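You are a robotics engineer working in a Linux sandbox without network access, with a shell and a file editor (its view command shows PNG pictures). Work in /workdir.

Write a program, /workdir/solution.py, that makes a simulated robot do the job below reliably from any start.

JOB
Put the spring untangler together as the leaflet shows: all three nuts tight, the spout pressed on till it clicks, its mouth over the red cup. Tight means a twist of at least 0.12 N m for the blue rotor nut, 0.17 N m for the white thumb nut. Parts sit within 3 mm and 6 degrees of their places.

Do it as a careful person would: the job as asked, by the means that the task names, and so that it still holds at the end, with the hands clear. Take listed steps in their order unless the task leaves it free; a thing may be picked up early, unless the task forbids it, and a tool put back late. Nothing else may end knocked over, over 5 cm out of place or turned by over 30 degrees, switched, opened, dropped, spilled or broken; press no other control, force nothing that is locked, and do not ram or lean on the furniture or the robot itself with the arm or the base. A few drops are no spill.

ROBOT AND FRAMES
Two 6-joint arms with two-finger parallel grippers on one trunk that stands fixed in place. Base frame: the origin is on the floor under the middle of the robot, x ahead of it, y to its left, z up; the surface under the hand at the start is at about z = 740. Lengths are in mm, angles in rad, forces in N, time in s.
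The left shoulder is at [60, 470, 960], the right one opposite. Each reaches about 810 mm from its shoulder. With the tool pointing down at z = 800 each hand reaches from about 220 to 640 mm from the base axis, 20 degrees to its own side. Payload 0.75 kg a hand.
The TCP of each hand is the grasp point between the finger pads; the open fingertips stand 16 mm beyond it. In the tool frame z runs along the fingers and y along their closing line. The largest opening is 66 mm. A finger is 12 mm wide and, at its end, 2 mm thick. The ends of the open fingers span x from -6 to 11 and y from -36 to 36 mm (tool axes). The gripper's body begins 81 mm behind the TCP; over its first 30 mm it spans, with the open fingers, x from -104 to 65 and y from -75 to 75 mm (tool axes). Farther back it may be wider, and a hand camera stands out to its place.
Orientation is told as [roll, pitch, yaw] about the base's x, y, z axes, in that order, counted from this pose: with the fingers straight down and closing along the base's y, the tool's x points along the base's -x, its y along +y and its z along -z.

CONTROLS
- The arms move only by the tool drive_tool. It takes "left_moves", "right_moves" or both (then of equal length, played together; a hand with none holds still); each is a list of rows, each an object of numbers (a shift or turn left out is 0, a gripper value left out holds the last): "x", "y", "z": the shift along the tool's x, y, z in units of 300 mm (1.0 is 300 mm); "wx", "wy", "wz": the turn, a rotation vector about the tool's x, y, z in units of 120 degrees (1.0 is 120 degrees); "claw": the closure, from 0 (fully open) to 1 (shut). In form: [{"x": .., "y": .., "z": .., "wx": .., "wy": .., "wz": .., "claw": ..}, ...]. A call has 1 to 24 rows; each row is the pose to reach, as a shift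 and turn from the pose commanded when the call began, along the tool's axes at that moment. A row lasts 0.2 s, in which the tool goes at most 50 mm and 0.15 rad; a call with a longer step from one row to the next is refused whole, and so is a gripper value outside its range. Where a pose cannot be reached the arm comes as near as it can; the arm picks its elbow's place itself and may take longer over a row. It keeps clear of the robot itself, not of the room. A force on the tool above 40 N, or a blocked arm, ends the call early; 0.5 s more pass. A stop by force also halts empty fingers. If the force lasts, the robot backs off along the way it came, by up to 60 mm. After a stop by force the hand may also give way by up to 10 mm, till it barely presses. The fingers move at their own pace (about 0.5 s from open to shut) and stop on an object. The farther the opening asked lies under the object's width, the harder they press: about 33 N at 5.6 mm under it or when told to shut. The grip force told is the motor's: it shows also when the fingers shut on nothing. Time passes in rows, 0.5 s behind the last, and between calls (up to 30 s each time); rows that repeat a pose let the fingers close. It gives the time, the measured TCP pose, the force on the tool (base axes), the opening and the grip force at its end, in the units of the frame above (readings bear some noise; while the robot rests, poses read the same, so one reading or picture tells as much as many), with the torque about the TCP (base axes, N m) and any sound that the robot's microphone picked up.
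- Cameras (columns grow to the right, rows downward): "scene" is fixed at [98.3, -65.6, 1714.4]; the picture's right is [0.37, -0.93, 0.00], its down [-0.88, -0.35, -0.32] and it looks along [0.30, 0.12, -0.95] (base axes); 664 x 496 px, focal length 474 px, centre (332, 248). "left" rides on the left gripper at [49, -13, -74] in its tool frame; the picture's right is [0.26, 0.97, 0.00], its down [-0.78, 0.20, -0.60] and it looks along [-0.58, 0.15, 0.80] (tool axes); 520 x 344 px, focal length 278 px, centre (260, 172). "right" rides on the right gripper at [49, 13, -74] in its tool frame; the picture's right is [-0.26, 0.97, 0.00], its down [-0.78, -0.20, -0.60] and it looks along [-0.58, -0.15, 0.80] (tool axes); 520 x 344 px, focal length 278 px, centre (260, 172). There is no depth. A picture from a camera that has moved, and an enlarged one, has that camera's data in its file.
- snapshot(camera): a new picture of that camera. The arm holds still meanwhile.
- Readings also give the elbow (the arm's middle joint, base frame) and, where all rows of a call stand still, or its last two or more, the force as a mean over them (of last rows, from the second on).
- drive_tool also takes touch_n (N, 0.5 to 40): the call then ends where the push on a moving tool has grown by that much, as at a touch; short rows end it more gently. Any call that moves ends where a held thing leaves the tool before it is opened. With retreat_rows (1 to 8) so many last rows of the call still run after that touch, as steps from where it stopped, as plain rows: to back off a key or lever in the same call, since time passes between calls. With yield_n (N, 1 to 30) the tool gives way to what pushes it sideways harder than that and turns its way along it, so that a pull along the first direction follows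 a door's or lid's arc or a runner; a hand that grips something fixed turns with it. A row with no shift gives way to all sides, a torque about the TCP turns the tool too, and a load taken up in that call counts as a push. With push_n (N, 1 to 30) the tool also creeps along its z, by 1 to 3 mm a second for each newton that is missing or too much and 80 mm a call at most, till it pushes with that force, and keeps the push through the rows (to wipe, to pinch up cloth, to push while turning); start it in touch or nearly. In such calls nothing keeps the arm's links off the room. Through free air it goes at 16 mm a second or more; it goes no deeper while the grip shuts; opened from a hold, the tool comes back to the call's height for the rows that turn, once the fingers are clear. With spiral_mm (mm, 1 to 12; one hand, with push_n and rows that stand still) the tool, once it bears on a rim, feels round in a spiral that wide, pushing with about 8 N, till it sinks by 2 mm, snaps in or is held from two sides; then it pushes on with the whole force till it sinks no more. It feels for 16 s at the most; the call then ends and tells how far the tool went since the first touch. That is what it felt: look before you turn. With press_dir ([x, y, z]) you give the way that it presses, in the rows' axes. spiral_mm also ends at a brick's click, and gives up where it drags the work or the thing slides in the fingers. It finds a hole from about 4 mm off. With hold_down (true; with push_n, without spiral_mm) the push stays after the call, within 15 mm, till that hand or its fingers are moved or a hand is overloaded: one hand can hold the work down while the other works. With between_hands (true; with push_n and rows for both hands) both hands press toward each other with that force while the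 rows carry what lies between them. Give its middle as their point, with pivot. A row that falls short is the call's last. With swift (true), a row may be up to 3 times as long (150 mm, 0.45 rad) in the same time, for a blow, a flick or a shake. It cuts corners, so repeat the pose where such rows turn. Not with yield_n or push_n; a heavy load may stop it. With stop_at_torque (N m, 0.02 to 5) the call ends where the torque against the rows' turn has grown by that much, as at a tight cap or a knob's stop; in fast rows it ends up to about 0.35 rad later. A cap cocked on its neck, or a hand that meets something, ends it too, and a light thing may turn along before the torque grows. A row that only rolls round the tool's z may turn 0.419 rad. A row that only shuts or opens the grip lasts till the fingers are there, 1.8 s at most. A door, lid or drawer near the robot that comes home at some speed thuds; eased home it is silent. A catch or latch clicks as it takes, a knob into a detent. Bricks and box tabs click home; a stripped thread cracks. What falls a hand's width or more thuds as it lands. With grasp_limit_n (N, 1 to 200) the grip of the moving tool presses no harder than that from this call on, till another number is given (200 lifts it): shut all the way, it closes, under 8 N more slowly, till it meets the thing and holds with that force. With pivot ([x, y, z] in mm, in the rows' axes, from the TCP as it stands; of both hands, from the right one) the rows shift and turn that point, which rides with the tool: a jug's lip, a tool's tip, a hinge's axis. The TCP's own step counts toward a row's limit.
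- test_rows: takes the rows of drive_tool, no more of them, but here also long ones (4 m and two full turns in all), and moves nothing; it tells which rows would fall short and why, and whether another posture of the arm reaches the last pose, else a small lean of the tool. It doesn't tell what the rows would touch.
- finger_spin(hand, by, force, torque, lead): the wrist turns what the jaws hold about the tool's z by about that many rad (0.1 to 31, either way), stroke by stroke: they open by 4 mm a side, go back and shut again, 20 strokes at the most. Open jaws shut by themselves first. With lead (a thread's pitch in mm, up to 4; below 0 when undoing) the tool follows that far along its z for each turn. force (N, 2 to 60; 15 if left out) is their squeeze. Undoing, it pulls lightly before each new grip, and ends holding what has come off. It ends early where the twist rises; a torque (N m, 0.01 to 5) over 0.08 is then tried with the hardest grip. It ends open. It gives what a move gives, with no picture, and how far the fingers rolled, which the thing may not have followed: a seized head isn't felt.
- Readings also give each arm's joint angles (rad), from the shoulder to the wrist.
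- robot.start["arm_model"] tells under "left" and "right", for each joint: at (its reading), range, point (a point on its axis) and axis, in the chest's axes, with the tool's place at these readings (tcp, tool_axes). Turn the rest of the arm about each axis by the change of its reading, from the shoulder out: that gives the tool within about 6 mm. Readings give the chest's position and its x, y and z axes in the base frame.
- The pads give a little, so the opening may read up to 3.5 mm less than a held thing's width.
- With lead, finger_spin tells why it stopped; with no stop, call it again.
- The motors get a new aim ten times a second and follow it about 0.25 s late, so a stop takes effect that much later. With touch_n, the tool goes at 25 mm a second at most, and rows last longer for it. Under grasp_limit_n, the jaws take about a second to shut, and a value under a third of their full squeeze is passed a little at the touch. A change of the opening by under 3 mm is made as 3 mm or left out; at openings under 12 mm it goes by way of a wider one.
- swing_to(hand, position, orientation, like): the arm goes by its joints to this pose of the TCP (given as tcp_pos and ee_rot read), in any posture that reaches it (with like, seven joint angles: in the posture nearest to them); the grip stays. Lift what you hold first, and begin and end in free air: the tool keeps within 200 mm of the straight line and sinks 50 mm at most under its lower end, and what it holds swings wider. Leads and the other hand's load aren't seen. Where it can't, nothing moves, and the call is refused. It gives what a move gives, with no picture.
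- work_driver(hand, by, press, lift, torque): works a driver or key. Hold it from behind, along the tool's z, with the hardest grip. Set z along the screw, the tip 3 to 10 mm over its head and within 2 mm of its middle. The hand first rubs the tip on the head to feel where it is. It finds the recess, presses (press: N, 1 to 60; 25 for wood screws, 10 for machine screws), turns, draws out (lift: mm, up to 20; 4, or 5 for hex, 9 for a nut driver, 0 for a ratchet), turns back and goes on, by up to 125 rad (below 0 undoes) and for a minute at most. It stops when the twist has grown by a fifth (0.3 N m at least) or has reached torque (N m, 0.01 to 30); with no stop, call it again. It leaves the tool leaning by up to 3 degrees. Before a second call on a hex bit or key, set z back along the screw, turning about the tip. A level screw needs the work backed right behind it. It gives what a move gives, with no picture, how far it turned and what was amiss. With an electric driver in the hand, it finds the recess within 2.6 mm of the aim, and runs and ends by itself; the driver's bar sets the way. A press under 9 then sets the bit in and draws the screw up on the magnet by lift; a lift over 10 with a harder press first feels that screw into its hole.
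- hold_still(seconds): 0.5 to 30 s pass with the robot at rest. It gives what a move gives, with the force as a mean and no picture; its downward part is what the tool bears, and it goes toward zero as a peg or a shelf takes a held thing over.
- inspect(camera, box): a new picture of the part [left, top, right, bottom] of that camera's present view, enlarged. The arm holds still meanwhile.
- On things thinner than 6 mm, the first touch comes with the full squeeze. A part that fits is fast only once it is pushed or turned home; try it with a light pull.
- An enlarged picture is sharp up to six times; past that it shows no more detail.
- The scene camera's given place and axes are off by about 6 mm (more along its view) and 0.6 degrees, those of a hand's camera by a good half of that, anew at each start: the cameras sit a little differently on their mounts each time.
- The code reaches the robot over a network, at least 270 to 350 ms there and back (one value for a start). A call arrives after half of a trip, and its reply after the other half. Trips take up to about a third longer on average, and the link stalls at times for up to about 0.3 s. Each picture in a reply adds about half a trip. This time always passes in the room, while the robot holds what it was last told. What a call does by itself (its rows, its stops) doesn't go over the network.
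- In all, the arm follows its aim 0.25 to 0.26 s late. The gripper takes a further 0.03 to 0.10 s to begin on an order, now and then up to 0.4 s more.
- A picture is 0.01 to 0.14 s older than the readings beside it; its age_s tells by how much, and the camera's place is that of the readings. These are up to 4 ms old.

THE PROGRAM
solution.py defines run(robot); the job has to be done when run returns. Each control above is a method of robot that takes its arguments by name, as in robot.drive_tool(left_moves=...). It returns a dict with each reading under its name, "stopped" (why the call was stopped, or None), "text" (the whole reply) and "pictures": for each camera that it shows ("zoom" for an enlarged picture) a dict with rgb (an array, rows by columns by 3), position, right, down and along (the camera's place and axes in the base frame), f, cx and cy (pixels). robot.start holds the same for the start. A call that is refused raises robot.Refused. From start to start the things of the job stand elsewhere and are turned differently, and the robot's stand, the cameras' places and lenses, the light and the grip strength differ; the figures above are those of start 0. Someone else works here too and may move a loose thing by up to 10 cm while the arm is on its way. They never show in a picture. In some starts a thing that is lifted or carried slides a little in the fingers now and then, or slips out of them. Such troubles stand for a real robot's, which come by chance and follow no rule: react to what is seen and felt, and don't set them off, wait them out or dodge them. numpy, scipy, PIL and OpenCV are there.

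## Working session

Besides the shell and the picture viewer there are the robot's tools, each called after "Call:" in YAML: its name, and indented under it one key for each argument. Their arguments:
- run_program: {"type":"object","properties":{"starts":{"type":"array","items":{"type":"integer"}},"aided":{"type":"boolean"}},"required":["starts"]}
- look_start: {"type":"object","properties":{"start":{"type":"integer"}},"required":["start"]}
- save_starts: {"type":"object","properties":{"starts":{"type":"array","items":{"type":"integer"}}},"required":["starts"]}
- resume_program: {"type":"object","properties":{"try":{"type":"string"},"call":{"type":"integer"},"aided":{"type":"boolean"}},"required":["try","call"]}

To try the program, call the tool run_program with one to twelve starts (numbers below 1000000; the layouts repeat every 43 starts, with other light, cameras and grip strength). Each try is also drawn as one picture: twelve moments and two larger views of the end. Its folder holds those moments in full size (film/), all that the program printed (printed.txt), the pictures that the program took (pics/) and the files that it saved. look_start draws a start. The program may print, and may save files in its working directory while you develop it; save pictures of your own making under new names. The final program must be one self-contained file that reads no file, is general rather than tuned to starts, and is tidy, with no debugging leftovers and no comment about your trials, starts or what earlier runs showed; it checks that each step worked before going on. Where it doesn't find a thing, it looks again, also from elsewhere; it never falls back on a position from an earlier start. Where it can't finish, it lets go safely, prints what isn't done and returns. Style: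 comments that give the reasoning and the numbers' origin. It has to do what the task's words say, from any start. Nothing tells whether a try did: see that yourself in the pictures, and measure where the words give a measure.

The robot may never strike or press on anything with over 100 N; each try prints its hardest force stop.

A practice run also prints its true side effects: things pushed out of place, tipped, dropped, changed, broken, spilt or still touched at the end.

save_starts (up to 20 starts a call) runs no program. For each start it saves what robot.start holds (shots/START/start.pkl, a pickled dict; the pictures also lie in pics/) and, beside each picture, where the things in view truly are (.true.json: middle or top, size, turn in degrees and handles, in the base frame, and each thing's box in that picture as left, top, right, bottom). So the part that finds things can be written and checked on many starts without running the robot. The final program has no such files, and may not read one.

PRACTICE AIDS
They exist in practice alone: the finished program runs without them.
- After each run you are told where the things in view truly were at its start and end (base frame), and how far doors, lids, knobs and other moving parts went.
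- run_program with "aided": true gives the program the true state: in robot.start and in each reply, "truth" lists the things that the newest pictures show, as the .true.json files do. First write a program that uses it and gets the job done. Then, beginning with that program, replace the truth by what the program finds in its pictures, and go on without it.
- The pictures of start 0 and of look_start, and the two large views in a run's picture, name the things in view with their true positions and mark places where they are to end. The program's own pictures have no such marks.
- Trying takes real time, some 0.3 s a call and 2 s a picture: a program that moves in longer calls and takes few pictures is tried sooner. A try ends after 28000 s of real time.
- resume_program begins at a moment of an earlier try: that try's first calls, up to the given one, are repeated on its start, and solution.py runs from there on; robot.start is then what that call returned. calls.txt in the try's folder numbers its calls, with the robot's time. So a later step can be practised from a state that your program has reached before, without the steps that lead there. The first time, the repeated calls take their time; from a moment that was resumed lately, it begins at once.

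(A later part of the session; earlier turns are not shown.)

```bash
cd /workdir && export OMP_NUM_THREADS=1 OPENBLAS_NUM_THREADS=1; python3 dev/sim.py -v 115 | tail -22; python3 dev/sim.py -v 102 | tail -22; python3 dev/why.py 102 'white nut' 2>&1 | tail -12; cat dev/why.py
```

```text
draw the base into reach
  moving the cup with the right hand
  moving the funnel with the right hand
  drawing the base by [-28. -53.] mm with the right hand
  by the shaft
put the rotor on
  moving the rotor with the left hand
screw the blue nut tight
put the drum on
put the lid on
run the first white nut down
  moving the white nut with the right hand
screw the second white nut tight
  moving the white nut with the left hand
screw the first white nut tight
put the cup in its dish
press the spout on
  passing the spout to the right hand
put the funnel in its socket
look the work over
115 ok 21s [-28 -53] right the shaft | cup,funnel,rotor,wn,wn 
ok 1 of 1 moves 5.0
  moving the rotor with the left hand
  moving the blue nut with the left hand
  moving the drum with the left hand
  drawing the base by [-68.  72.] mm with the left hand
  by the dish
put the rotor on
screw the blue nut tight
put the drum on
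put the lid on
run the first white nut down
  moving the white nut with the left hand
screw the second white nut tight
  moving the white nut with the right hand
screw the first white nut tight
put the cup in its dish
  moving the cup with the right hand
press the spout on
  passing the spout to the left hand
put the funnel in its socket
look the work over
102 ok 23s [-68  72] left the dish | rotor,bn,drum,wn,wn,cup 
ok 1 of 1 moves 6.0
102 ok 23s [-68  72] left the dish | rotor,bn,drum,wn,wn,cup 
# why.py id name : runs the harness, then lists the best grips on a part and what limits them
import sys; I, NAME = int(sys.argv[1]), sys.argv[2]; sys.argv=['x']
exec(open('/workdir/dev/sim.py').read().split("if __name__")[0].replace("    done = True\n", "    done = True; globals()['JOB'] = job\n"))
print(one(I)[2]); job = JOB
for p in job.loose():
    if p.name == NAME:
        print(p.name,p.T[:3,3],tilt_of(p.T)/DEG, 'grips', len(job.grips(p,p.T,job.room([p]))))
        room=job.room([p]); res=[]
        rooms={'clutter':Room(job.clutter.points()), 'plat': Room(PLATFORM), **{q.name+str(i):Room(apply(T,skin(q.name))) for i,(q,T) in enumerate(job.things([p]))}}
        for arm,hold in product(job.arms.values(),usable_holds(p.name)+usable_holds(p.name,True)):
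            for S in p.same:
                tool=p.T@S@hold.G
                if tool[2,2]<-0.5 and strain(arm,tool)[0]<np.inf:
                    cl=gripper(hold.opening)
                    ways=[tool,backed(tool,20),raised(tool,20),backed(tool,HOVER),raised(tool,45)]
                    cs=[room.clearance(w,cl) for w in ways]
                    res.append((min(cs),above_table(tool,cl),arm.hand,hold.contact,max(strain(arm,w)[0] for w in ways),ways[np.argmin(cs)],cl,hold.opening,np.argmin(cs)))
        res.sort(key=lambda r:-r[0]); print(len(res), 'reachable; holds', len(usable_holds(p.name)), 'of', len(HOLDS[p.name]))
        for r in res[:6]:
            print(round(r[0],1),round(r[1],1),r[2],r[3],round(r[4],1),'open',r[7],'way',r[8],{k:round(R.clearance(r[5],r[6]),1) for k,R in rooms.items() if R.clearance(r[5],r[6])<6})
```

View /workdir/pics/a.png

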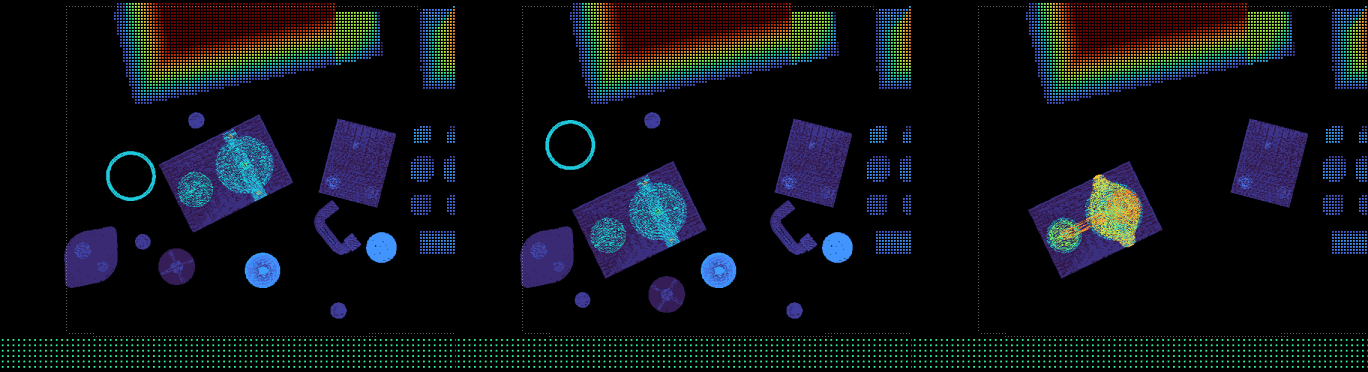

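```bash
cd /workdir && cat dev/cfg.py && echo "dict()" > dev/cfg.py && cat build.sh && cat dev/full.py && ./build.sh dev/full.py && wc -l solution.py src/*.py && python -c "import ast;ast.parse(open('solution.py').read())"
```

```text
dict(drops={4:{'cup':(5,3,-8),'funnel':(0,0,0)}, 5:{'white nut':(5,-22,-12),'spout':(0,0,-8)}, 8:{'rotor':(0,0,-5),'blue nut':(0,0,-5),'drum':(4,0,-30),'lid':(0,0,0)},
 9:{'spout':(-10,20,0),'cup':(30,0,0)}, 12:{'funnel':(12,10,0)}, 16:{'lid':(8,5,0),'white nut':(0,0,-5)}})
#!/bin/bash
# build.sh [exp file]  -> solution.py (with debug hooks when an experiment is given)
cd /workdir; cat src/*.py > solution.py
if [ -n "$1" ]; then cat dev/debug.py "$@" >> solution.py; fi
python3 -m py_compile solution.py && wc -l solution.py
def check_truth(job):
    """Compares the believed poses of the loose parts with the truth."""
    ts = [t for t in DBG['truth'] if t['name'] in NAMES]
    b = [t for t in ts if NAMES[t['name']] == 'base']
    if not b or job.base.T is None: return
    E = job.base.T @ inv(true_pose(b[0])); out = []
    for p in job.loose() + [job.board] * (job.board.T is not None):
        c = [apply(E, t['centre']) for t in ts if NAMES[t['name']] == p.name]
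        if c: out.append('%s %.0f/%.0f' % (p.name, min(norm(x - middle_of(p.name, p.T)) for x in c), tilt_of(p.T) / DEG))
    log('   off/tilt:', ', '.join(out))
def go_on(job, first, last=99):
    steps = job.steps(); k = first
    try:
        while k < min(len(steps), last):
            job.next_step = k; checkpoint(job); log('STEP', k, steps[k][0])
            if not job.persist(steps[k][1]): break
            if k == 1: draw_map(job, 'map.png'); check_truth(job)
            k += 1
        job.leave()
    except Exception:
        log(traceback.format_exc()[-1500:])
    log('END at step', k, 'of', len(steps)); finish()
def run(robot):
    cfg = eval(open('/workdir/dev/cfg.py').read())
    for n, drops in cfg.get('drops', {}).items():
        if cfg.get('resume') or norm(np.subtract(pickle.load(open('/workdir/shots/%d/start.pkl' % n, 'rb'))['left_tcp_pos'], robot.start['left_tcp_pos'])) < 0.5: DBG['drops'] = dict(drops)
    if cfg.get('resume'):
        job = restore(robot, *cfg['resume']); go_on(job, job.next_step, cfg.get('last', 99))
    else: go_on(Job(robot), 0, cfg.get('last', 99))
_put_on = Fitter.put_on
def put_on(self, part, arm):
    if part.name in DBG.get('drops', {}):
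        T = self.carried(part, self.grip_of(arm), self.base.T @ part.place, self.room(), part.turns, part.hover)
        at = self.base.T[:3, :3] @ DBG['drops'].pop(part.name)
        self.travel(arm, pose(at * (1, 1, 0)) @ raised(T, part.hover) @ inv(arm.holding[1]))
        self.slide(arm, pose(at) @ raised(T, part.hover) @ inv(arm.holding[1]))
        log('  TEST DROP', part.name); arm.open_to(part.hold.opening, grasp_limit_n=200); self.feel_held(arm, True)
    _put_on(self, part, arm)
Fitter.put_on = put_on
2919 solution.py
  2919 solution.py
   185 src/10_geom.py
   378 src/20_shapes.py
   167 src/25_parts.py
   315 src/30_vision.py
   305 src/40_arm.py
   172 src/50_room.py
   395 src/60_bench.py
   329 src/65_hands.py
   383 src/70_fitting.py
   147 src/80_job.py
  5695 total
```

```bash
cd /workdir && cat dev/debug.py && cat dev/all.sh dev/lg.sh dev/tr.sh && ls
```

```text
# ============================================================ development only
import pickle, time, os, sys, traceback
np.set_printoptions(suppress=True, linewidth=200, precision=2)
NAMES = {'untangler base': 'base', 'orange rotor': 'rotor', 'clear drum': 'drum', 'black drum lid': 'lid', 'red catch cup': 'cup',
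         'yellow funnel': 'funnel', 'blue rotor nut': 'blue nut', 'white thumb nut': 'white nut', 'grey outlet spout': 'spout', 'peg board': 'board'}
DBG = dict(n=0, truth=[], fits=0, t=0, trace=open('trace.txt', 'w'), t0=time.time(), rec=[])
def tr(*a): print('[%d]' % DBG['n'], *a, file=DBG['trace'], flush=True)
def log(*a):
    tr('#', *a); line = '[%d t%.0f] ' % (DBG['n'], DBG['t']) + ' '.join(map(str, a)); open('log.txt', 'a').write(line + '\n')
    if str(a[0]).startswith(('END', 'Traceback')): print(line, flush=True)
_call = Rig.call
def call(self, name, **k):
    r = _call(self, name, **k); DBG['n'] += 1; DBG['t'] = r.get('t', DBG['t'])
    if r.get('truth'): DBG['truth'] = r['truth']
    for h, a in self.arms.items():
        if h + '_moves' in k or k.get('hand') == h:
            T = a.tool(); tr(name[:5], h[0], len(k.get(h + '_moves', [])), T[:3, 3].round(1), 'F', a.force, 'M', a.torque, 'o', a.opening, r.get(h + '_finger_force'),
                             {x: y for x, y in k.items() if 'moves' not in x} or '', r['stopped'] or '')
    head = r['text'].split('\nt:')[0] if not r['text'].startswith('t:') else ''
    extra = [l for l in r['text'].split('\n') if not l.startswith(('t:', 'left', 'right', 'chest', 'truth', 'taken')) and 'times;' not in l and l.strip()]
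    if extra and name not in ('snapshot', 'inspect'): tr('   TEXT', ' | '.join(extra)[:600])
    return r
Rig.call = call
_fit = fit
def fit(pictures, body, prior, cov, others=(), **k):
    t0 = time.time(); f = _fit(pictures, body, prior, cov, others, **k); p = pictures[0]
    name = next((n for n, s in SHAPES.items() if s is body[0][0]), 'fingers')
    if DBG.get('quiet'): return f
    g = gap(prior, f.T); DBG['fits'] += 1
    tr('   fit', name, p.camera, 'f%d' % p.f, 'e%.2f p%.2f n%d' % (f.edges, f.paint, f.count), g[:3], g[3:] / DEG, f.T[:3, 3], '%.1fs' % (time.time() - t0))
    im = p.rgb.copy()
    for u in Sight(p, body, f.T, others).uv.round().astype(int): im[u[1], u[0]] = (255, 0, 255)
    os.makedirs('fits', exist_ok=True); cv2.imwrite('fits/%04d_%s.jpg' % (DBG['n'], name.replace(' ', '')), im[..., ::-1], [1, 92])
    if DBG.get('keep') and name not in ('fingers',):
        import copy; q = copy.copy(p); q.cache = {}; nm = {id(s): n for n, s in SHAPES.items()}
        q = dict(q.__dict__); q['blinds'] = [(nm.get(id(s), p.opening), A) for s, A in p.blinds]
        DBG['rec'].append((DBG['n'], name, q, [(nm[id(s)], A) for s, A in body], f.T, prior, cov, [(nm[id(s)], A) for s, A in others]))
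    return f
def true_pose(t):
    name = NAMES[t['name']]; R = rz(t['yaw'] * DEG)
    if name == 'base': return pose(np.array([*t['centre'][:2], 740]) - R @ [34, 0, 0], R)
    return pose((*t['centre'][:2], t['foot_top_z'][0]), R)
def show_truth(job, *names):
    ts = [t for t in DBG['truth'] if t['name'] in NAMES]; b = [t for t in ts if NAMES[t['name']] == 'base']
    for t in ts:
        if NAMES[t['name']] in names and b: log('   TRUE', NAMES[t['name']], apply(inv(true_pose(b[0])), t['centre']).round(1), 'tilt', t['tilt'], 'z', np.array(t['foot_top_z']) - 740, 'yaw', t['yaw'] - b[0]['yaw'])
def stub_survey(job):
    for arm in job.arms.values(): arm.follow(np.linspace(arm.q, arm.joints(PARKED[arm.hand]), 8)[1:])
    p = job.rig.snapshot('scene'); truth = [t for t in DBG['truth'] if t['name'] in NAMES]; job.clutter.carve(p)
    job.base.T = true_pose([t for t in truth if NAMES[t['name']] == 'base'][0]); B0 = job.base.T
    z = job.rig.close_up('scene', apply(B0, skin('base')[::50]), 20)
    f = fit([z], alone('base'), B0, seen_from(z.told, B0, 6, .6) + spread(1, 1)); job.clutter.explain(apply(B0, skin('base')))
    wide = job.calibrate([(z, inv(z.pose) @ f.T, f.information)]); job.rig.place(p); job.clutter = Clutter()
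    for w in [p] + wide: job.clutter.carve(w); w.cache.clear()
    E = job.base.T @ inv(B0)
    for t in truth:
        if NAMES[t['name']] in ('base', 'spout'): continue
        part = next(q for q in job.parts + [job.board] if q.name == NAMES[t['name']] and q.T is None); part.T = levelled(part.name, E @ true_pose(t))
    for q, T in job.things(): job.clutter.explain(apply(T, skin(q.name)))
def draw_map(job, name):
    im = np.zeros((620, 1120, 3), np.uint8); P = job.room().tree.data[1:]; P = P[np.argsort(P[:, 2])]
    u, v = (520 - P[:, 1]).astype(int).clip(0, 1117), (760 - P[:, 0]).astype(int).clip(0, 617)
    c = cv2.applyColorMap(((P[:, 2] - 740).clip(0, 255)).astype(np.uint8)[:, None], cv2.COLORMAP_TURBO)[:, 0]
    for a, b in product((0, 1, 2), repeat=2): im[v + a, u + b] = c
    E = job.clutter.xy[abs(job.clutter.inland()) < 2.6]; im[(760 - E[:, 0]).astype(int).clip(0, 617), (520 - E[:, 1]).astype(int).clip(0, 1117)] = 255
    cv2.imwrite(name, im)
def finish():
    if DBG['rec']: pickle.dump(DBG['rec'], open('fits.pkl', 'wb'))
class _P(pickle.Pickler):
    def persistent_id(self, o):
        if o is DBG.get('robot'): return ('robot',)
        if isinstance(o, type) and globals().get(o.__name__) is o and o.__module__ == Job.__module__: return ('g', o.__name__)
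        if isinstance(o, Shape): return next((('shape', n) for n, s in SHAPES.items() if s is o), None)
        if isinstance(o, Hold): return next((('hold', n, i) for n, hs in HOLDS.items() for i, h in enumerate(hs) if h is o), None)
class _U(pickle.Unpickler):
    def persistent_load(self, k):
        return DBG['robot'] if k[0] == 'robot' else globals()[k[1]] if k[0] == 'g' else SHAPES[k[1]] if k[0] == 'shape' else HOLDS[k[1]][min(k[2], len(HOLDS[k[1]]) - 1)]
def checkpoint(job):
    DBG['robot'] = job.rig.robot
    for p in list(job.rig.lenses.values()) + list(getattr(job, 'views', [])): p.cache.clear()
    _P(open('state_%d.pkl' % DBG['n'], 'wb')).dump(job)
def restore(robot, run, n):
    DBG['robot'] = robot; DBG['n'] = n
    return _U(open('/workdir/runs/%s/state_%d.pkl' % (run, n), 'rb')).load()
DBG['homes'] = []
_home, _play = Arm.home_in, Arm.play
def play(self, aims, *a, **k):
    q, aim = self.q.copy(), self.aim.copy(); r = _play(self, aims, *a, **k)
    if DBG.get('homing') is not None: DBG['homing'].append((q, aim, self.aim.copy(), self.q.copy()))
    return r
def home_in(self, T, *a, **k):
    DBG['homing'] = []; ok = _home(self, T, *a, **k)
    DBG['homes'].append((DBG['n'], self.hand, self.joints(T, self.q), ok, a, k, DBG['homing'])); tr('   home', ok, len(DBG['homing'])); DBG['homing'] = None
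    pickle.dump(DBG['homes'], open('homes.pkl', 'wb')); return ok
Arm.play, Arm.home_in = play, home_in
DBG['moves'] = []
_follow = Arm.follow
def follow(self, path, *a, **k):
    q0, aim0 = self.q.copy(), self.aim.copy(); r = _follow(self, path, *a, **k)
    DBG['moves'].append((DBG['n'], self.hand, q0, aim0, np.array(path), self.aim.copy(), self.q.copy(), r['stopped'], sys._getframe(1).f_code.co_name, sys._getframe(3).f_code.co_name))
    pickle.dump(DBG['moves'], open('moves.pkl', 'wb')); return r
Arm.follow = follow
#!/bin/bash
# all.sh run : short logs of all its starts
for d in $(ls -d /workdir/runs/$1_start* | sort -t t -k3 -n); do n=$(basename $d); echo -n "== ${n#*start}: "; /workdir/dev/lg.sh $n | sed 's/\[[0-9]*\] S[0-9]* //g; s/\[[0-9]*\] calibrated on.*deviations//; s/\[[0-9]*\] moving/mv/g; s/drawing base by/drag/g; s/passing spout to/pass/g; s/\.//g' | cut -c1-${2:-900}; done
#!/bin/bash
# lg.sh run [from] [to] : the log without detail lines
awk -F'[][ ]' -v a=${2:-0} -v b=${3:-99999} '($2>=a && $2<=b)' /workdir/runs/$1/log.txt | grep -v "  peck\|  seat\|  stroke\|  turned\|  tighten\|  press \|off/tilt\|  drawn" | sed 's/  */ /g; s/ t[0-9]*\]/]/; s/STEP \([0-9]*\).*/S\1/; s/the //g; s/ with \(.\)[a-z]* hand/ \1/' | cut -c1-150 | tr '\n' ' '; echo
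#!/bin/bash
# tr.sh run from to [every]
awk -F'[][]' -v a=$2 -v b=$3 '($2>=a && $2<=b)' /workdir/runs/$1/trace.txt | sed "s/drive //; s/grasp_limit_n/g/; s/stop_at_torque/st/; s/the torque grew.*/TQ/; s/  */ /g; s/\[ /[/g" | grep -v TEXT | cut -c1-170 | awk -v n=${4:-1} 'NR%n==0 || n==1'
__pycache__
build.sh
dev
pics
runs
shots
solution.py
src
start0
trace.txt
```

Call:
run_program:
  starts: [20,21,22,23,24,25,26,27,28,29,30,31]

```text
start 20: the program ran to its end; ended at 2071 s after 1272 calls; force stops 0; side effects: none; picture: runs/032_start20/film.png
truly, at the start (base frame, mm): untangler base middle [505.0, 127.0, 823.0], turned -90.0 degrees; orange rotor middle [342.0, 164.0, 748.0], turned 46.0 degrees; clear drum middle [530.0, 311.0, 775.0], turned -122.0 degrees; black drum lid middle [403.0, 324.0, 751.0], turned 167.0 degrees; red catch cup middle [301.0, -113.0, 764.0], turned -140.0 degrees; yellow funnel middle [612.0, -49.0, 766.0], turned -92.0 degrees; blue rotor nut middle [629.0, 174.0, 747.0], turned 148.0 degrees; white thumb nut middle [309.0, 16.0, 747.0], turned 100.0 degrees; white thumb nut middle [428.0, 0.0, 747.0], turned 24.0 degrees; grey outlet spout middle [310.0, 10.0, 749.0], turned 74.0 degrees; steel lever middle [330.0, -243.0, 754.0], turned 180.0 degrees; brass thumb nut middle [463.0, -183.0, 747.0], turned -90.0 degrees; ram bar middle [400.0, -240.0, 747.0], turned -90.0 degrees; peg board middle [535.0, -82.0, 759.0], turned -93.0 degrees; brass thumb nut middle [463.0, -243.0, 747.0], turned -90.0 degrees; red spacer middle [523.0, -185.0, 750.0], turned -90.0 degrees
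truly, at the end (base frame, mm): untangler base middle [448.0, 148.0, 823.0], turned -79.0 degrees; orange rotor middle [442.0, 182.0, 829.0], turned -94.0 degrees; clear drum middle [442.0, 181.0, 847.0], turned 111.0 degrees; black drum lid middle [442.0, 181.0, 893.0], turned -79.0 degrees; red catch cup middle [460.0, 92.0, 836.0], turned -129.0 degrees; yellow funnel middle [439.0, 199.0, 913.0], turned 8.0 degrees; white thumb nut middle [492.0, 192.0, 897.0], turned 12.0 degrees; white thumb nut middle [390.0, 172.0, 897.0], turned -159.0 degrees; grey outlet spout middle [452.0, 126.0, 907.0], turned -80.0 degrees; black ball knob middle [330.0, -390.0, 753.0], turned -90.0 degrees; brass die middle [400.0, -390.0, 751.0], turned -90.0 degrees; steel lever middle [330.0, -243.0, 754.0], turned 180.0 degrees; blue bridge middle [382.0, -560.0, 765.0], turned -90.0 degrees; ram bar middle [400.0, -240.0, 747.0], turned -90.0 degrees; brass thumb nut middle [463.0, -243.0, 747.0], turned -90.0 degrees
[1272 t2071] END at step 14 of 14

start 21: the program ran to its end; ended at 458 s after 345 calls; force stops 0; side effects: none; picture: runs/032_start21/film.png
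truly, at the start (base frame, mm): untangler base middle [531.0, 102.0, 823.0], turned -9.0 degrees; orange rotor middle [347.0, 176.0, 748.0], turned -97.0 degrees; clear drum middle [585.0, 269.0, 775.0], turned 74.0 degrees; black drum lid middle [403.0, 292.0, 751.0], turned 56.0 degrees; red catch cup middle [300.0, -15.0, 764.0], turned 80.0 degrees; yellow funnel middle [393.0, -129.0, 766.0], turned -82.0 degrees; blue rotor nut middle [384.0, 17.0, 747.0], turned 177.0 degrees; white thumb nut middle [293.0, 94.0, 748.0], turned -112.0 degrees; white thumb nut middle [367.0, -45.0, 747.0], turned 36.0 degrees; grey outlet spout middle [306.0, 109.0, 758.0], turned -119.0 degrees; brass thumb nut middle [413.0, -158.0, 747.0], turned -58.0 degrees; steel lever middle [330.0, -293.0, 754.0], turned -180.0 degrees; peg board middle [535.0, -101.0, 759.0], turned -90.0 degrees; ram bar middle [400.0, -290.0, 747.0], turned -90.0 degrees; red spacer middle [523.0, -235.0, 750.0], turned -90.0 degrees
truly, at the end (base frame, mm): untangler base middle [531.0, 102.0, 823.0], turned -9.0 degrees; orange rotor middle [347.0, 176.0, 748.0], turned -97.0 degrees; clear drum middle [585.0, 269.0, 775.0], turned 74.0 degrees; black drum lid middle [403.0, 292.0, 751.0], turned 56.0 degrees; red catch cup middle [300.0, -15.0, 764.0], turned 80.0 degrees; yellow funnel middle [393.0, -129.0, 766.0], turned -82.0 degrees; blue rotor nut middle [384.0, 17.0, 747.0], turned 177.0 degrees; white thumb nut middle [293.0, 94.0, 748.0], turned -112.0 degrees; white thumb nut middle [367.0, -45.0, 747.0], turned 36.0 degrees; grey outlet spout middle [306.0, 109.0, 758.0], turned -119.0 degrees; black ball knob middle [330.0, -440.0, 753.0], turned -90.0 degrees; steel lever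 middle [330.0, -293.0, 754.0], turned -180.0 degrees; brass die middle [400.0, -440.0, 751.0], turned -90.0 degrees; ram bar middle [400.0, -290.0, 747.0], turned -90.0 degrees; blue bridge middle [383.0, -610.0, 765.0], turned -90.0 degrees; brass thumb nut middle [463.0, -293.0, 747.0], turned -90.0 degrees
[345 t458] END at step 2 of 14

start 22: the program ran to its end; ended at 1799 s after 1059 calls; force stops 0; side effects: none; picture: runs/032_start22/film.png
truly, at the start (base frame, mm): untangler base middle [531.0, -39.0, 823.0], turned -88.0 degrees; orange rotor middle [386.0, 49.0, 748.0], turned -90.0 degrees; clear drum middle [564.0, 169.0, 775.0], turned 120.0 degrees; black drum lid middle [338.0, 182.0, 751.0], turned -78.0 degrees; red catch cup middle [316.0, -199.0, 764.0], turned -17.0 degrees; yellow funnel middle [659.0, -296.0, 757.0], turned 82.0 degrees; blue rotor nut middle [374.0, -49.0, 747.0], turned 7.0 degrees; white thumb nut middle [283.0, -76.0, 747.0], turned -72.0 degrees; white thumb nut middle [364.0, -116.0, 747.0], turned -178.0 degrees; grey outlet spout middle [379.0, 65.0, 758.0], turned -102.0 degrees; brass thumb nut middle [463.0, -333.0, 747.0], turned -90.0 degrees; steel lever middle [330.0, -393.0, 754.0], turned 180.0 degrees; ram bar middle [400.0, -390.0, 747.0], turned -90.0 degrees; red spacer middle [523.0, -335.0, 750.0], turned -90.0 degrees; peg board middle [579.0, -237.0, 759.0], turned -78.0 degrees
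truly, at the end (base frame, mm): untangler base middle [381.0, -161.0, 823.0], turned -117.0 degrees; orange rotor middle [396.0, -131.0, 829.0], turned -117.0 degrees; clear drum middle [396.0, -130.0, 847.0], turned 47.0 degrees; black drum lid middle [396.0, -131.0, 893.0], turned -116.0 degrees; red catch cup middle [356.0, -213.0, 836.0], turned -13.0 degrees; yellow funnel middle [404.0, -115.0, 913.0], turned 178.0 degrees; blue rotor nut middle [396.0, -131.0, 844.0], turned 0.0 degrees; white thumb nut middle [350.0, -108.0, 897.0], turned -163.0 degrees; white thumb nut middle [443.0, -155.0, 897.0], turned -117.0 degrees; grey outlet spout middle [371.0, -181.0, 907.0], turned -117.0 degrees; steel lever middle [330.0, -393.0, 754.0], turned 174.0 degrees; black ball knob middle [330.0, -540.0, 753.0], turned -90.0 degrees; ram bar middle [400.0, -390.0, 747.0], turned -90.0 degrees; brass die middle [400.0, -540.0, 751.0], turned -90.0 degrees; brass thumb nut middle [463.0, -393.0, 747.0], turned -90.0 degrees; brass thumb nut middle [463.0, -333.0, 747.0], turned -90.0 degrees
[1059 t1799] END at step 14 of 14

start 23: the program ran to its end; ended at 1890 s after 1108 calls; force stops 0; side effects: none; picture: runs/032_start23/film.png
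truly, at the start (base frame, mm): untangler base middle [530.0, 93.0, 823.0], turned -86.0 degrees; orange rotor middle [374.0, 157.0, 748.0], turned 26.0 degrees; clear drum middle [547.0, 282.0, 775.0], turned -58.0 degrees; black drum lid middle [375.0, 284.0, 751.0], turned -107.0 degrees; red catch cup middle [309.0, -65.0, 764.0], turned -105.0 degrees; yellow funnel middle [606.0, -163.0, 766.0], turned 10.0 degrees; blue rotor nut middle [404.0, -96.0, 747.0], turned -16.0 degrees; white thumb nut middle [291.0, -147.0, 747.0], turned 79.0 degrees; white thumb nut middle [366.0, 70.0, 747.0], turned -164.0 degrees; grey outlet spout middle [397.0, -84.0, 749.0], turned -68.0 degrees; peg board middle [516.0, -111.0, 759.0], turned -78.0 degrees; steel lever middle [330.0, -293.0, 754.0], turned 180.0 degrees; brass thumb nut middle [463.0, -233.0, 747.0], turned -90.0 degrees; ram bar middle [400.0, -290.0, 747.0], turned -90.0 degrees; brass thumb nut middle [463.0, -293.0, 747.0], turned -90.0 degrees; red spacer middle [523.0, -235.0, 750.0], turned -90.0 degrees
truly, at the end (base frame, mm): untangler base middle [430.0, 139.0, 823.0], turned -75.0 degrees; clear drum middle [421.0, 172.0, 847.0], turned -108.0 degrees; black drum lid middle [422.0, 171.0, 893.0], turned -75.0 degrees; red catch cup middle [445.0, 82.0, 836.0], turned -90.0 degrees; yellow funnel middle [418.0, 188.0, 913.0], turned 56.0 degrees; white thumb nut middle [371.0, 159.0, 897.0], turned 110.0 degrees; white thumb nut middle [472.0, 185.0, 897.0], turned 163.0 degrees; grey outlet spout middle [435.0, 117.0, 907.0], turned -77.0 degrees; black ball knob middle [330.0, -440.0, 753.0], turned -90.0 degrees; steel lever middle [330.0, -293.0, 754.0], turned 180.0 degrees; brass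 die middle [400.0, -440.0, 751.0], turned -90.0 degrees; ram bar middle [400.0, -290.0, 747.0], turned -90.0 degrees; blue bridge middle [382.0, -610.0, 765.0], turned -90.0 degrees; brass thumb nut middle [463.0, -293.0, 747.0], turned -90.0 degrees; brass thumb nut middle [463.0, -233.0, 747.0], turned -90.0 degrees
[1108 t1890] END at step 14 of 14

start 24: the program ran to its end; ended at 1942 s after 1092 calls; force stops 0; side effects: none; picture: runs/032_start24/film.png
truly, at the start (base frame, mm): untangler base middle [499.0, -6.0, 823.0], turned 118.0 degrees; orange rotor middle [331.0, 79.0, 748.0], turned -85.0 degrees; clear drum middle [516.0, 177.0, 775.0], turned -64.0 degrees; black drum lid middle [373.0, 174.0, 751.0], turned -91.0 degrees; red catch cup middle [370.0, -241.0, 764.0], turned 12.0 degrees; yellow funnel middle [553.0, -183.0, 778.0], turned 22.0 degrees; blue rotor nut middle [328.0, -176.0, 747.0], turned 44.0 degrees; white thumb nut middle [308.0, 0.0, 747.0], turned 83.0 degrees; white thumb nut middle [286.0, -276.0, 747.0], turned -92.0 degrees; grey outlet spout middle [299.0, -106.0, 749.0], turned 114.0 degrees; brass thumb nut middle [463.0, -333.0, 747.0], turned -90.0 degrees; steel lever middle [330.0, -393.0, 754.0], turned 180.0 degrees; ram bar middle [400.0, -390.0, 747.0], turned -90.0 degrees; peg board middle [496.0, -184.0, 759.0], turned -92.0 degrees; brass thumb nut middle [463.0, -393.0, 747.0], turned -90.0 degrees; red spacer middle [523.0, -335.0, 750.0], turned -90.0 degrees
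truly, at the end (base frame, mm): untangler base middle [366.0, 121.0, 823.0], turned 131.0 degrees; orange rotor middle [389.0, 95.0, 829.0], turned 10.0 degrees; clear drum middle [388.0, 95.0, 847.0], turned -83.0 degrees; black drum lid middle [388.0, 95.0, 893.0], turned 131.0 degrees; red catch cup middle [329.0, 164.0, 836.0], turned -176.0 degrees; yellow funnel middle [400.0, 81.0, 913.0], turned 59.0 degrees; blue rotor nut middle [388.0, 95.0, 844.0], turned -169.0 degrees; white thumb nut middle [349.0, 61.0, 897.0], turned -152.0 degrees; white thumb nut middle [428.0, 129.0, 897.0], turned 73.0 degrees; grey outlet spout middle [352.0, 138.0, 907.0], turned 130.0 degrees; steel lever middle [330.0, -393.0, 754.0], turned 180.0 degrees; black ball knob middle [330.0, -540.0, 753.0], turned -90.0 degrees; ram bar middle [400.0, -390.0, 747.0], turned -90.0 degrees; brass die middle [400.0, -540.0, 751.0], turned -90.0 degrees; brass thumb nut middle [463.0, -393.0, 747.0], turned -90.0 degrees; brass thumb nut middle [463.0, -333.0, 747.0], turned -90.0 degrees
[1092 t1942] END at step 14 of 14

start 25: the program ran to its end; ended at 1746 s after 1042 calls; force stops 0; side effects: none; picture: runs/032_start25/film.png
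truly, at the start (base frame, mm): untangler base middle [558.0, 9.0, 823.0], turned -98.0 degrees; orange rotor middle [335.0, 73.0, 748.0], turned -169.0 degrees; clear drum middle [593.0, 221.0, 775.0], turned -89.0 degrees; black drum lid middle [441.0, 215.0, 751.0], turned 35.0 degrees; red catch cup middle [430.0, -61.0, 764.0], turned -107.0 degrees; yellow funnel middle [582.0, -231.0, 778.0], turned 23.0 degrees; blue rotor nut middle [582.0, 147.0, 747.0], turned 83.0 degrees; white thumb nut middle [290.0, -114.0, 747.0], turned -171.0 degrees; white thumb nut middle [326.0, -208.0, 747.0], turned 137.0 degrees; grey outlet spout middle [328.0, 8.0, 749.0], turned -160.0 degrees; peg board middle [516.0, -228.0, 759.0], turned -120.0 degrees; brass thumb nut middle [463.0, -333.0, 747.0], turned -90.0 degrees; ram bar middle [400.0, -390.0, 747.0], turned -90.0 degrees; red spacer middle [523.0, -335.0, 750.0], turned -90.0 degrees; steel lever middle [330.0, -393.0, 754.0], turned 180.0 degrees; brass thumb nut middle [463.0, -393.0, 747.0], turned -90.0 degrees
truly, at the end (base frame, mm): untangler base middle [460.0, 142.0, 823.0], turned -50.0 degrees; orange rotor middle [438.0, 168.0, 829.0], turned -65.0 degrees; clear drum middle [437.0, 168.0, 847.0], turned -32.0 degrees; black drum lid middle [438.0, 168.0, 893.0], turned -50.0 degrees; red catch cup middle [498.0, 97.0, 836.0], turned -96.0 degrees; yellow funnel middle [426.0, 182.0, 913.0], turned 106.0 degrees; blue rotor nut middle [438.0, 168.0, 844.0], turned 139.0 degrees; white thumb nut middle [477.0, 201.0, 897.0], turned -49.0 degrees; white thumb nut middle [398.0, 134.0, 897.0], turned 87.0 degrees; grey outlet spout middle [474.0, 125.0, 907.0], turned -50.0 degrees; steel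 lever middle [330.0, -393.0, 754.0], turned 180.0 degrees; black ball knob middle [330.0, -540.0, 753.0], turned -90.0 degrees; ram bar middle [400.0, -390.0, 747.0], turned -90.0 degrees; brass die middle [400.0, -540.0, 751.0], turned -90.0 degrees; brass thumb nut middle [463.0, -393.0, 747.0], turned -90.0 degrees; brass thumb nut middle [463.0, -333.0, 747.0], turned -90.0 degrees
[1042 t1746] END at step 14 of 14

start 26: the program ran to its end; ended at 1653 s after 924 calls; force stops 0; side effects: none; picture: runs/032_start26/film.png
truly, at the start (base frame, mm): untangler base middle [532.0, 118.0, 823.0], turned 86.0 degrees; orange rotor middle [391.0, 218.0, 748.0], turned 154.0 degrees; clear drum middle [550.0, 365.0, 775.0], turned -94.0 degrees; black drum lid middle [353.0, 373.0, 751.0], turned 62.0 degrees; red catch cup middle [424.0, -20.0, 764.0], turned 176.0 degrees; yellow funnel middle [412.0, -143.0, 766.0], turned 7.0 degrees; blue rotor nut middle [416.0, 104.0, 747.0], turned -2.0 degrees; white thumb nut middle [560.0, 243.0, 747.0], turned 175.0 degrees; white thumb nut middle [311.0, 45.0, 747.0], turned 24.0 degrees; grey outlet spout middle [308.0, 137.0, 749.0], turned -81.0 degrees; brass thumb nut middle [433.0, -173.0, 747.0], turned -84.0 degrees; peg board middle [535.0, -51.0, 759.0], turned -90.0 degrees; ram bar middle [376.0, -237.0, 747.0], turned -84.0 degrees; steel lever middle [330.0, -243.0, 754.0], turned -180.0 degrees; red spacer middle [523.0, -185.0, 750.0], turned -90.0 degrees; brass thumb nut middle [463.0, -243.0, 747.0], turned -90.0 degrees
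truly, at the end (base frame, mm): untangler base middle [421.0, 136.0, 823.0], turned 119.0 degrees; clear drum middle [437.0, 107.0, 847.0], turned 172.0 degrees; black drum lid middle [437.0, 107.0, 893.0], turned 119.0 degrees; red catch cup middle [393.0, 187.0, 836.0], turned 147.0 degrees; yellow funnel middle [446.0, 91.0, 913.0], turned 23.0 degrees; white thumb nut middle [483.0, 132.0, 897.0], turned -9.0 degrees; white thumb nut middle [392.0, 81.0, 897.0], turned 112.0 degrees; grey outlet spout middle [410.0, 156.0, 907.0], turned 119.0 degrees; black ball knob middle [330.0, -390.0, 753.0], turned -90.0 degrees; brass die middle [400.0, -390.0, 751.0], turned -90.0 degrees; steel lever middle [330.0, -243.0, 754.0], turned -180.0 degrees; blue bridge middle [383.0, -560.0, 765.0], turned -90.0 degrees; ram bar middle [376.0, -237.0, 747.0], turned -84.0 degrees; brass thumb nut middle [463.0, -243.0, 747.0], turned -90.0 degrees
[924 t1653] END at step 14 of 14

start 27: the program ran to its end; ended at 1548 s after 901 calls; force stops 0; side effects: none; picture: runs/032_start27/film.png
truly, at the start (base frame, mm): untangler base middle [460.0, -14.0, 823.0], turned -90.0 degrees; orange rotor middle [301.0, 13.0, 748.0], turned -4.0 degrees; clear drum middle [557.0, 162.0, 775.0], turned 77.0 degrees; black drum lid middle [380.0, 182.0, 751.0], turned 26.0 degrees; red catch cup middle [356.0, -161.0, 764.0], turned 23.0 degrees; yellow funnel middle [340.0, -276.0, 766.0], turned -116.0 degrees; blue rotor nut middle [313.0, -49.0, 747.0], turned 172.0 degrees; white thumb nut middle [263.0, 191.0, 747.0], turned 148.0 degrees; white thumb nut middle [586.0, -50.0, 747.0], turned -131.0 degrees; grey outlet spout middle [450.0,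 -298.0, 749.0], turned -14.0 degrees; peg board middle [485.0, -201.0, 759.0], turned -90.0 degrees; brass thumb nut middle [413.0, -333.0, 747.0], turned -90.0 degrees; red spacer middle [455.0, -350.0, 750.0], turned -88.0 degrees; return spring middle [530.0, -335.0, 762.0], turned -90.0 degrees; brass thumb nut middle [413.0, -393.0, 747.0], turned -90.0 degrees; ram bar middle [350.0, -390.0, 747.0], turned -90.0 degrees
truly, at the end (base frame, mm): untangler base middle [409.0, 104.0, 823.0], turned -59.0 degrees; orange rotor middle [391.0, 133.0, 829.0], turned 107.0 degrees; clear drum middle [392.0, 133.0, 847.0], turned 20.0 degrees; black drum lid middle [392.0, 133.0, 893.0], turned -58.0 degrees; red catch cup middle [440.0, 55.0, 836.0], turned 159.0 degrees; yellow funnel middle [382.0, 148.0, 913.0], turned 62.0 degrees; white thumb nut middle [436.0, 160.0, 897.0], turned 149.0 degrees; white thumb nut middle [347.0, 106.0, 897.0], turned -8.0 degrees; grey outlet spout middle [422.0, 86.0, 907.0], turned -56.0 degrees; steel lever middle [280.0, -393.0, 754.0], turned 180.0 degrees; ram bar middle [350.0, -390.0, 747.0], turned -90.0 degrees; black ball knob middle [280.0, -540.0, 753.0], turned -90.0 degrees; brass thumb nut middle [413.0, -393.0, 747.0], turned -90.0 degrees; brass die middle [350.0, -540.0, 751.0], turned -90.0 degrees; brass thumb nut middle [413.0, -333.0, 747.0], turned -90.0 degrees; red spacer middle [455.0, -350.0, 750.0], turned -88.0 degrees
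[901 t1548] END at step 14 of 14

start 28: the program ran to its end; ended at 1718 s after 932 calls; force stops 0; side effects: none; picture: runs/032_start28/film.png
truly, at the start (base frame, mm): untangler base middle [546.0, 74.0, 823.0], turned -79.0 degrees; orange rotor middle [341.0, 60.0, 748.0], turned 49.0 degrees; clear drum middle [589.0, 252.0, 775.0], turned -60.0 degrees; black drum lid middle [332.0, 237.0, 751.0], turned 74.0 degrees; red catch cup middle [382.0, -160.0, 764.0], turned 113.0 degrees; yellow funnel middle [583.0, -142.0, 778.0], turned -175.0 degrees; blue rotor nut middle [277.0, -131.0, 747.0], turned 139.0 degrees; white thumb nut middle [404.0, -84.0, 747.0], turned -158.0 degrees; white thumb nut middle [395.0, -33.0, 747.0], turned -86.0 degrees; grey outlet spout middle [316.0, -5.0, 749.0], turned -129.0 degrees; peg board middle [532.0, -174.0, 759.0], turned -80.0 degrees; brass thumb nut middle [463.0, -283.0, 747.0], turned -90.0 degrees; ram bar middle [400.0, -340.0, 747.0], turned -90.0 degrees; steel lever middle [330.0, -343.0, 754.0], turned -180.0 degrees; red spacer middle [523.0, -285.0, 750.0], turned -90.0 degrees; brass thumb nut middle [463.0, -343.0, 747.0], turned -90.0 degrees
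truly, at the end (base frame, mm): untangler base middle [437.0, 110.0, 823.0], turned -67.0 degrees; orange rotor middle [424.0, 141.0, 829.0], turned -82.0 degrees; clear drum middle [423.0, 141.0, 847.0], turned -112.0 degrees; black drum lid middle [424.0, 141.0, 893.0], turned -67.0 degrees; red catch cup middle [460.0, 58.0, 836.0], turned 16.0 degrees; yellow funnel middle [416.0, 158.0, 913.0], turned -92.0 degrees; white thumb nut middle [376.0, 121.0, 897.0], turned -143.0 degrees; white thumb nut middle [472.0, 162.0, 897.0], turned -87.0 degrees; grey outlet spout middle [446.0, 90.0, 907.0], turned -67.0 degrees; steel lever middle [330.0, -343.0, 754.0], turned -180.0 degrees; black ball knob middle [330.0, -490.0, 753.0], turned -90.0 degrees; ram bar middle [400.0, -340.0, 747.0], turned -90.0 degrees; brass die middle [400.0, -490.0, 751.0], turned -90.0 degrees; brass thumb nut middle [463.0, -343.0, 747.0], turned -90.0 degrees; brass thumb nut middle [463.0, -283.0, 747.0], turned -90.0 degrees; red spacer middle [523.0, -340.0, 750.0], turned -90.0 degrees
[932 t1718] END at step 14 of 14

start 29: the program ran to its end; ended at 1687 s after 1011 calls; force stops 0; side effects: none; picture: runs/032_start29/film.png
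truly, at the start (base frame, mm): untangler base middle [522.0, -26.0, 823.0], turned -162.0 degrees; orange rotor middle [302.0, 5.0, 748.0], turned 64.0 degrees; clear drum middle [541.0, 197.0, 775.0], turned 132.0 degrees; black drum lid middle [402.0, 196.0, 751.0], turned -95.0 degrees; red catch cup middle [354.0, -240.0, 764.0], turned 104.0 degrees; yellow funnel middle [584.0, -259.0, 766.0], turned -129.0 degrees; blue rotor nut middle [315.0, -138.0, 747.0], turned -80.0 degrees; white thumb nut middle [364.0, -167.0, 747.0], turned 59.0 degrees; white thumb nut middle [335.0, 87.0, 747.0], turned -43.0 degrees; grey outlet spout middle [322.0, -23.0, 754.0], turned 74.0 degrees; brass thumb nut middle [463.0, -333.0, 747.0], turned -90.0 degrees; ram bar middle [400.0, -390.0, 747.0], turned -90.0 degrees; peg board middle [555.0, -191.0, 759.0], turned -95.0 degrees; steel lever middle [330.0, -393.0, 754.0], turned 180.0 degrees; red spacer middle [523.0, -335.0, 750.0], turned -90.0 degrees; brass thumb nut middle [463.0, -393.0, 747.0], turned -90.0 degrees
truly, at the end (base frame, mm): untangler base middle [364.0, -100.0, 823.0], turned -163.0 degrees; orange rotor middle [397.0, -90.0, 829.0], turned 92.0 degrees; clear drum middle [397.0, -90.0, 847.0], turned 36.0 degrees; black drum lid middle [397.0, -90.0, 893.0], turned -162.0 degrees; red catch cup middle [310.0, -117.0, 836.0], turned 123.0 degrees; yellow funnel middle [414.0, -85.0, 913.0], turned -95.0 degrees; white thumb nut middle [412.0, -140.0, 897.0], turned 85.0 degrees; white thumb nut middle [381.0, -40.0, 897.0], turned -161.0 degrees; grey outlet spout middle [343.0, -107.0, 907.0], turned -162.0 degrees; steel lever middle [330.0, -393.0, 754.0], turned 180.0 degrees;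 black ball knob middle [330.0, -540.0, 753.0], turned -90.0 degrees; ram bar middle [400.0, -390.0, 747.0], turned -90.0 degrees; brass die middle [400.0, -540.0, 751.0], turned -90.0 degrees; brass thumb nut middle [463.0, -393.0, 747.0], turned -90.0 degrees; brass thumb nut middle [463.0, -333.0, 747.0], turned -90.0 degrees
[1011 t1687] END at step 14 of 14

start 30: the program ran to its end; ended at 0 s after 0 calls; force stops 0; side effects: none; picture: runs/032_start30/film.png
truly, at the start (base frame, mm): untangler base middle [523.0, 105.0, 823.0], turned -68.0 degrees; orange rotor middle [348.0, 118.0, 748.0], turned 60.0 degrees; clear drum middle [562.0, 293.0, 775.0], turned -135.0 degrees; black drum lid middle [407.0, 307.0, 751.0], turned -80.0 degrees; red catch cup middle [397.0, -144.0, 764.0], turned -141.0 degrees; yellow funnel middle [464.0, -167.0, 758.0], turned -95.0 degrees; blue rotor nut middle [482.0, -34.0, 747.0], turned 19.0 degrees; white thumb nut middle [338.0, -18.0, 747.0], turned -84.0 degrees; white thumb nut middle [275.0, -106.0, 747.0], turned 65.0 degrees; grey outlet spout middle [367.0, -45.0, 749.0], turned 8.0 degrees; brass thumb nut middle [463.0, -233.0, 747.0], turned -90.0 degrees; ram bar middle [400.0, -290.0, 747.0], turned -90.0 degrees; steel lever middle [330.0, -293.0, 754.0], turned 180.0 degrees; peg board middle [542.0, -136.0, 759.0], turned -72.0 degrees; brass thumb nut middle [463.0, -293.0, 747.0], turned -90.0 degrees; red spacer middle [523.0, -235.0, 750.0], turned -90.0 degrees
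truly, at the end (base frame, mm): untangler base middle [523.0, 105.0, 823.0], turned -68.0 degrees; orange rotor middle [348.0, 118.0, 748.0], turned 60.0 degrees; clear drum middle [562.0, 293.0, 775.0], turned -135.0 degrees; black drum lid middle [407.0, 307.0, 751.0], turned -80.0 degrees; red catch cup middle [397.0, -144.0, 764.0], turned -141.0 degrees; yellow funnel middle [464.0, -167.0, 758.0], turned -95.0 degrees; blue rotor nut middle [482.0, -34.0, 747.0], turned 19.0 degrees; white thumb nut middle [338.0, -18.0, 747.0], turned -84.0 degrees; white thumb nut middle [275.0, -106.0, 747.0], turned 65.0 degrees; grey outlet spout middle [367.0, -45.0, 749.0], turned 8.0 degrees; brass thumb nut middle [463.0, -233.0, 747.0], turned -90.0 degrees; ram bar middle [400.0, -290.0, 747.0], turned -90.0 degrees; steel lever middle [330.0, -293.0, 754.0], turned 180.0 degrees; peg board middle [542.0, -136.0, 759.0], turned -72.0 degrees; brass thumb nut middle [463.0, -293.0, 747.0], turned -90.0 degrees; red spacer middle [523.0, -235.0, 750.0], turned -90.0 degrees
[0 t0] Traceback (most recent call last):
  File "solution.py", line 2896, in go_on
    if not job.persist(steps[k][1]): break
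           ~~~~~~~~~~~^^^^^^^^^^^^^
  File "solution.py", line 2749, in persist
    step()
    ~~~~^^
  File "solution.py", line 1886, in calibrate
    if self.search([self.base]):
       ~~~~~~~~~~~^^^^^^^^^^^^^
  File "solution.py", line 1839, in search
    self.park(arm)
    ~~~~~~~~~^^^^^
  File "solution.py", line 1640, in park
    self.travel(arm, PARKED[arm.hand])
    ~~~~~~~~~~~^^^^^^^^^^^^^^^^^^^^^^^
  File "solution.py", line 1631, in travel
    room = self.room(extra=[self.outline(other)])
  File "solution.py", line 1581, in room
    return Room(self.clutter.points(), PLATFORM, *extra,
                ~~~~~~~~~~~~~~~~~~~^^
  File "solution.py", line 1439, in points
    free, on_table = self.levels == 0, self.inland() > 5
                                       ~~~~~~~~~~~^^
  File "solution.py", line 1421, in inland
    hull = ConvexHull(self.xy[top]).equations
           ~~~~~~~~~~^^^^^^^^^^^^^^
  File "scipy/spatial/_qhull.pyx", line 2492, in scipy.spatial._qhull.ConvexHull.__init__
  File "scipy/spatial/_qhull.pyx", line 280, in scipy.spatial._qhull._Qhull.__init__
ValueError: No points given

[0 t0] END at step 0 of 14

start 31: the program ran to its end; ended at 1773 s after 981 calls; force stops 0; side effects: none; picture: runs/032_start31/film.png
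truly, at the start (base frame, mm): untangler base middle [521.0, -2.0, 823.0], turned -84.0 degrees; orange rotor middle [301.0, 58.0, 748.0], turned 37.0 degrees; clear drum middle [565.0, 187.0, 775.0], turned 41.0 degrees; black drum lid middle [411.0, 219.0, 751.0], turned 45.0 degrees; red catch cup middle [386.0, -164.0, 764.0], turned -33.0 degrees; yellow funnel middle [529.0, -155.0, 778.0], turned 58.0 degrees; blue rotor nut middle [410.0, 73.0, 747.0], turned -179.0 degrees; white thumb nut middle [336.0, -91.0, 747.0], turned 172.0 degrees; white thumb nut middle [419.0, 118.0, 747.0], turned -1.0 degrees; grey outlet spout middle [387.0, 55.0, 749.0], turned -22.0 degrees; peg board middle [527.0, -205.0, 759.0], turned -113.0 degrees; brass thumb nut middle [463.0, -333.0, 747.0], turned -90.0 degrees; ram bar middle [400.0, -390.0, 747.0], turned -90.0 degrees; steel lever middle [330.0, -393.0, 754.0], turned -180.0 degrees; red spacer middle [523.0, -335.0, 750.0], turned -90.0 degrees; brass thumb nut middle [463.0, -393.0, 747.0], turned -90.0 degrees
truly, at the end (base frame, mm): untangler base middle [403.0, 92.0, 823.0], turned -77.0 degrees; orange rotor middle [396.0, 125.0, 829.0], turned 87.0 degrees; clear drum middle [395.0, 125.0, 847.0], turned 142.0 degrees; black drum lid middle [396.0, 125.0, 893.0], turned -78.0 degrees; red catch cup middle [416.0, 36.0, 836.0], turned -126.0 degrees; yellow funnel middle [392.0, 142.0, 913.0], turned 40.0 degrees; white thumb nut middle [345.0, 114.0, 897.0], turned -113.0 degrees; white thumb nut middle [447.0, 136.0, 897.0], turned 150.0 degrees; grey outlet spout middle [408.0, 70.0, 907.0], turned -78.0 degrees; steel lever middle [330.0, -393.0, 754.0], turned -180.0 degrees; black ball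 knob middle [330.0, -540.0, 753.0], turned -90.0 degrees; ram bar middle [400.0, -390.0, 747.0], turned -90.0 degrees; brass die middle [400.0, -540.0, 751.0], turned -90.0 degrees; brass thumb nut middle [463.0, -393.0, 747.0], turned -90.0 degrees; brass thumb nut middle [463.0, -333.0, 747.0], turned -90.0 degrees; red spacer middle [523.0, -390.0, 750.0], turned -90.0 degrees
[981 t1772] END at step 14 of 14
```

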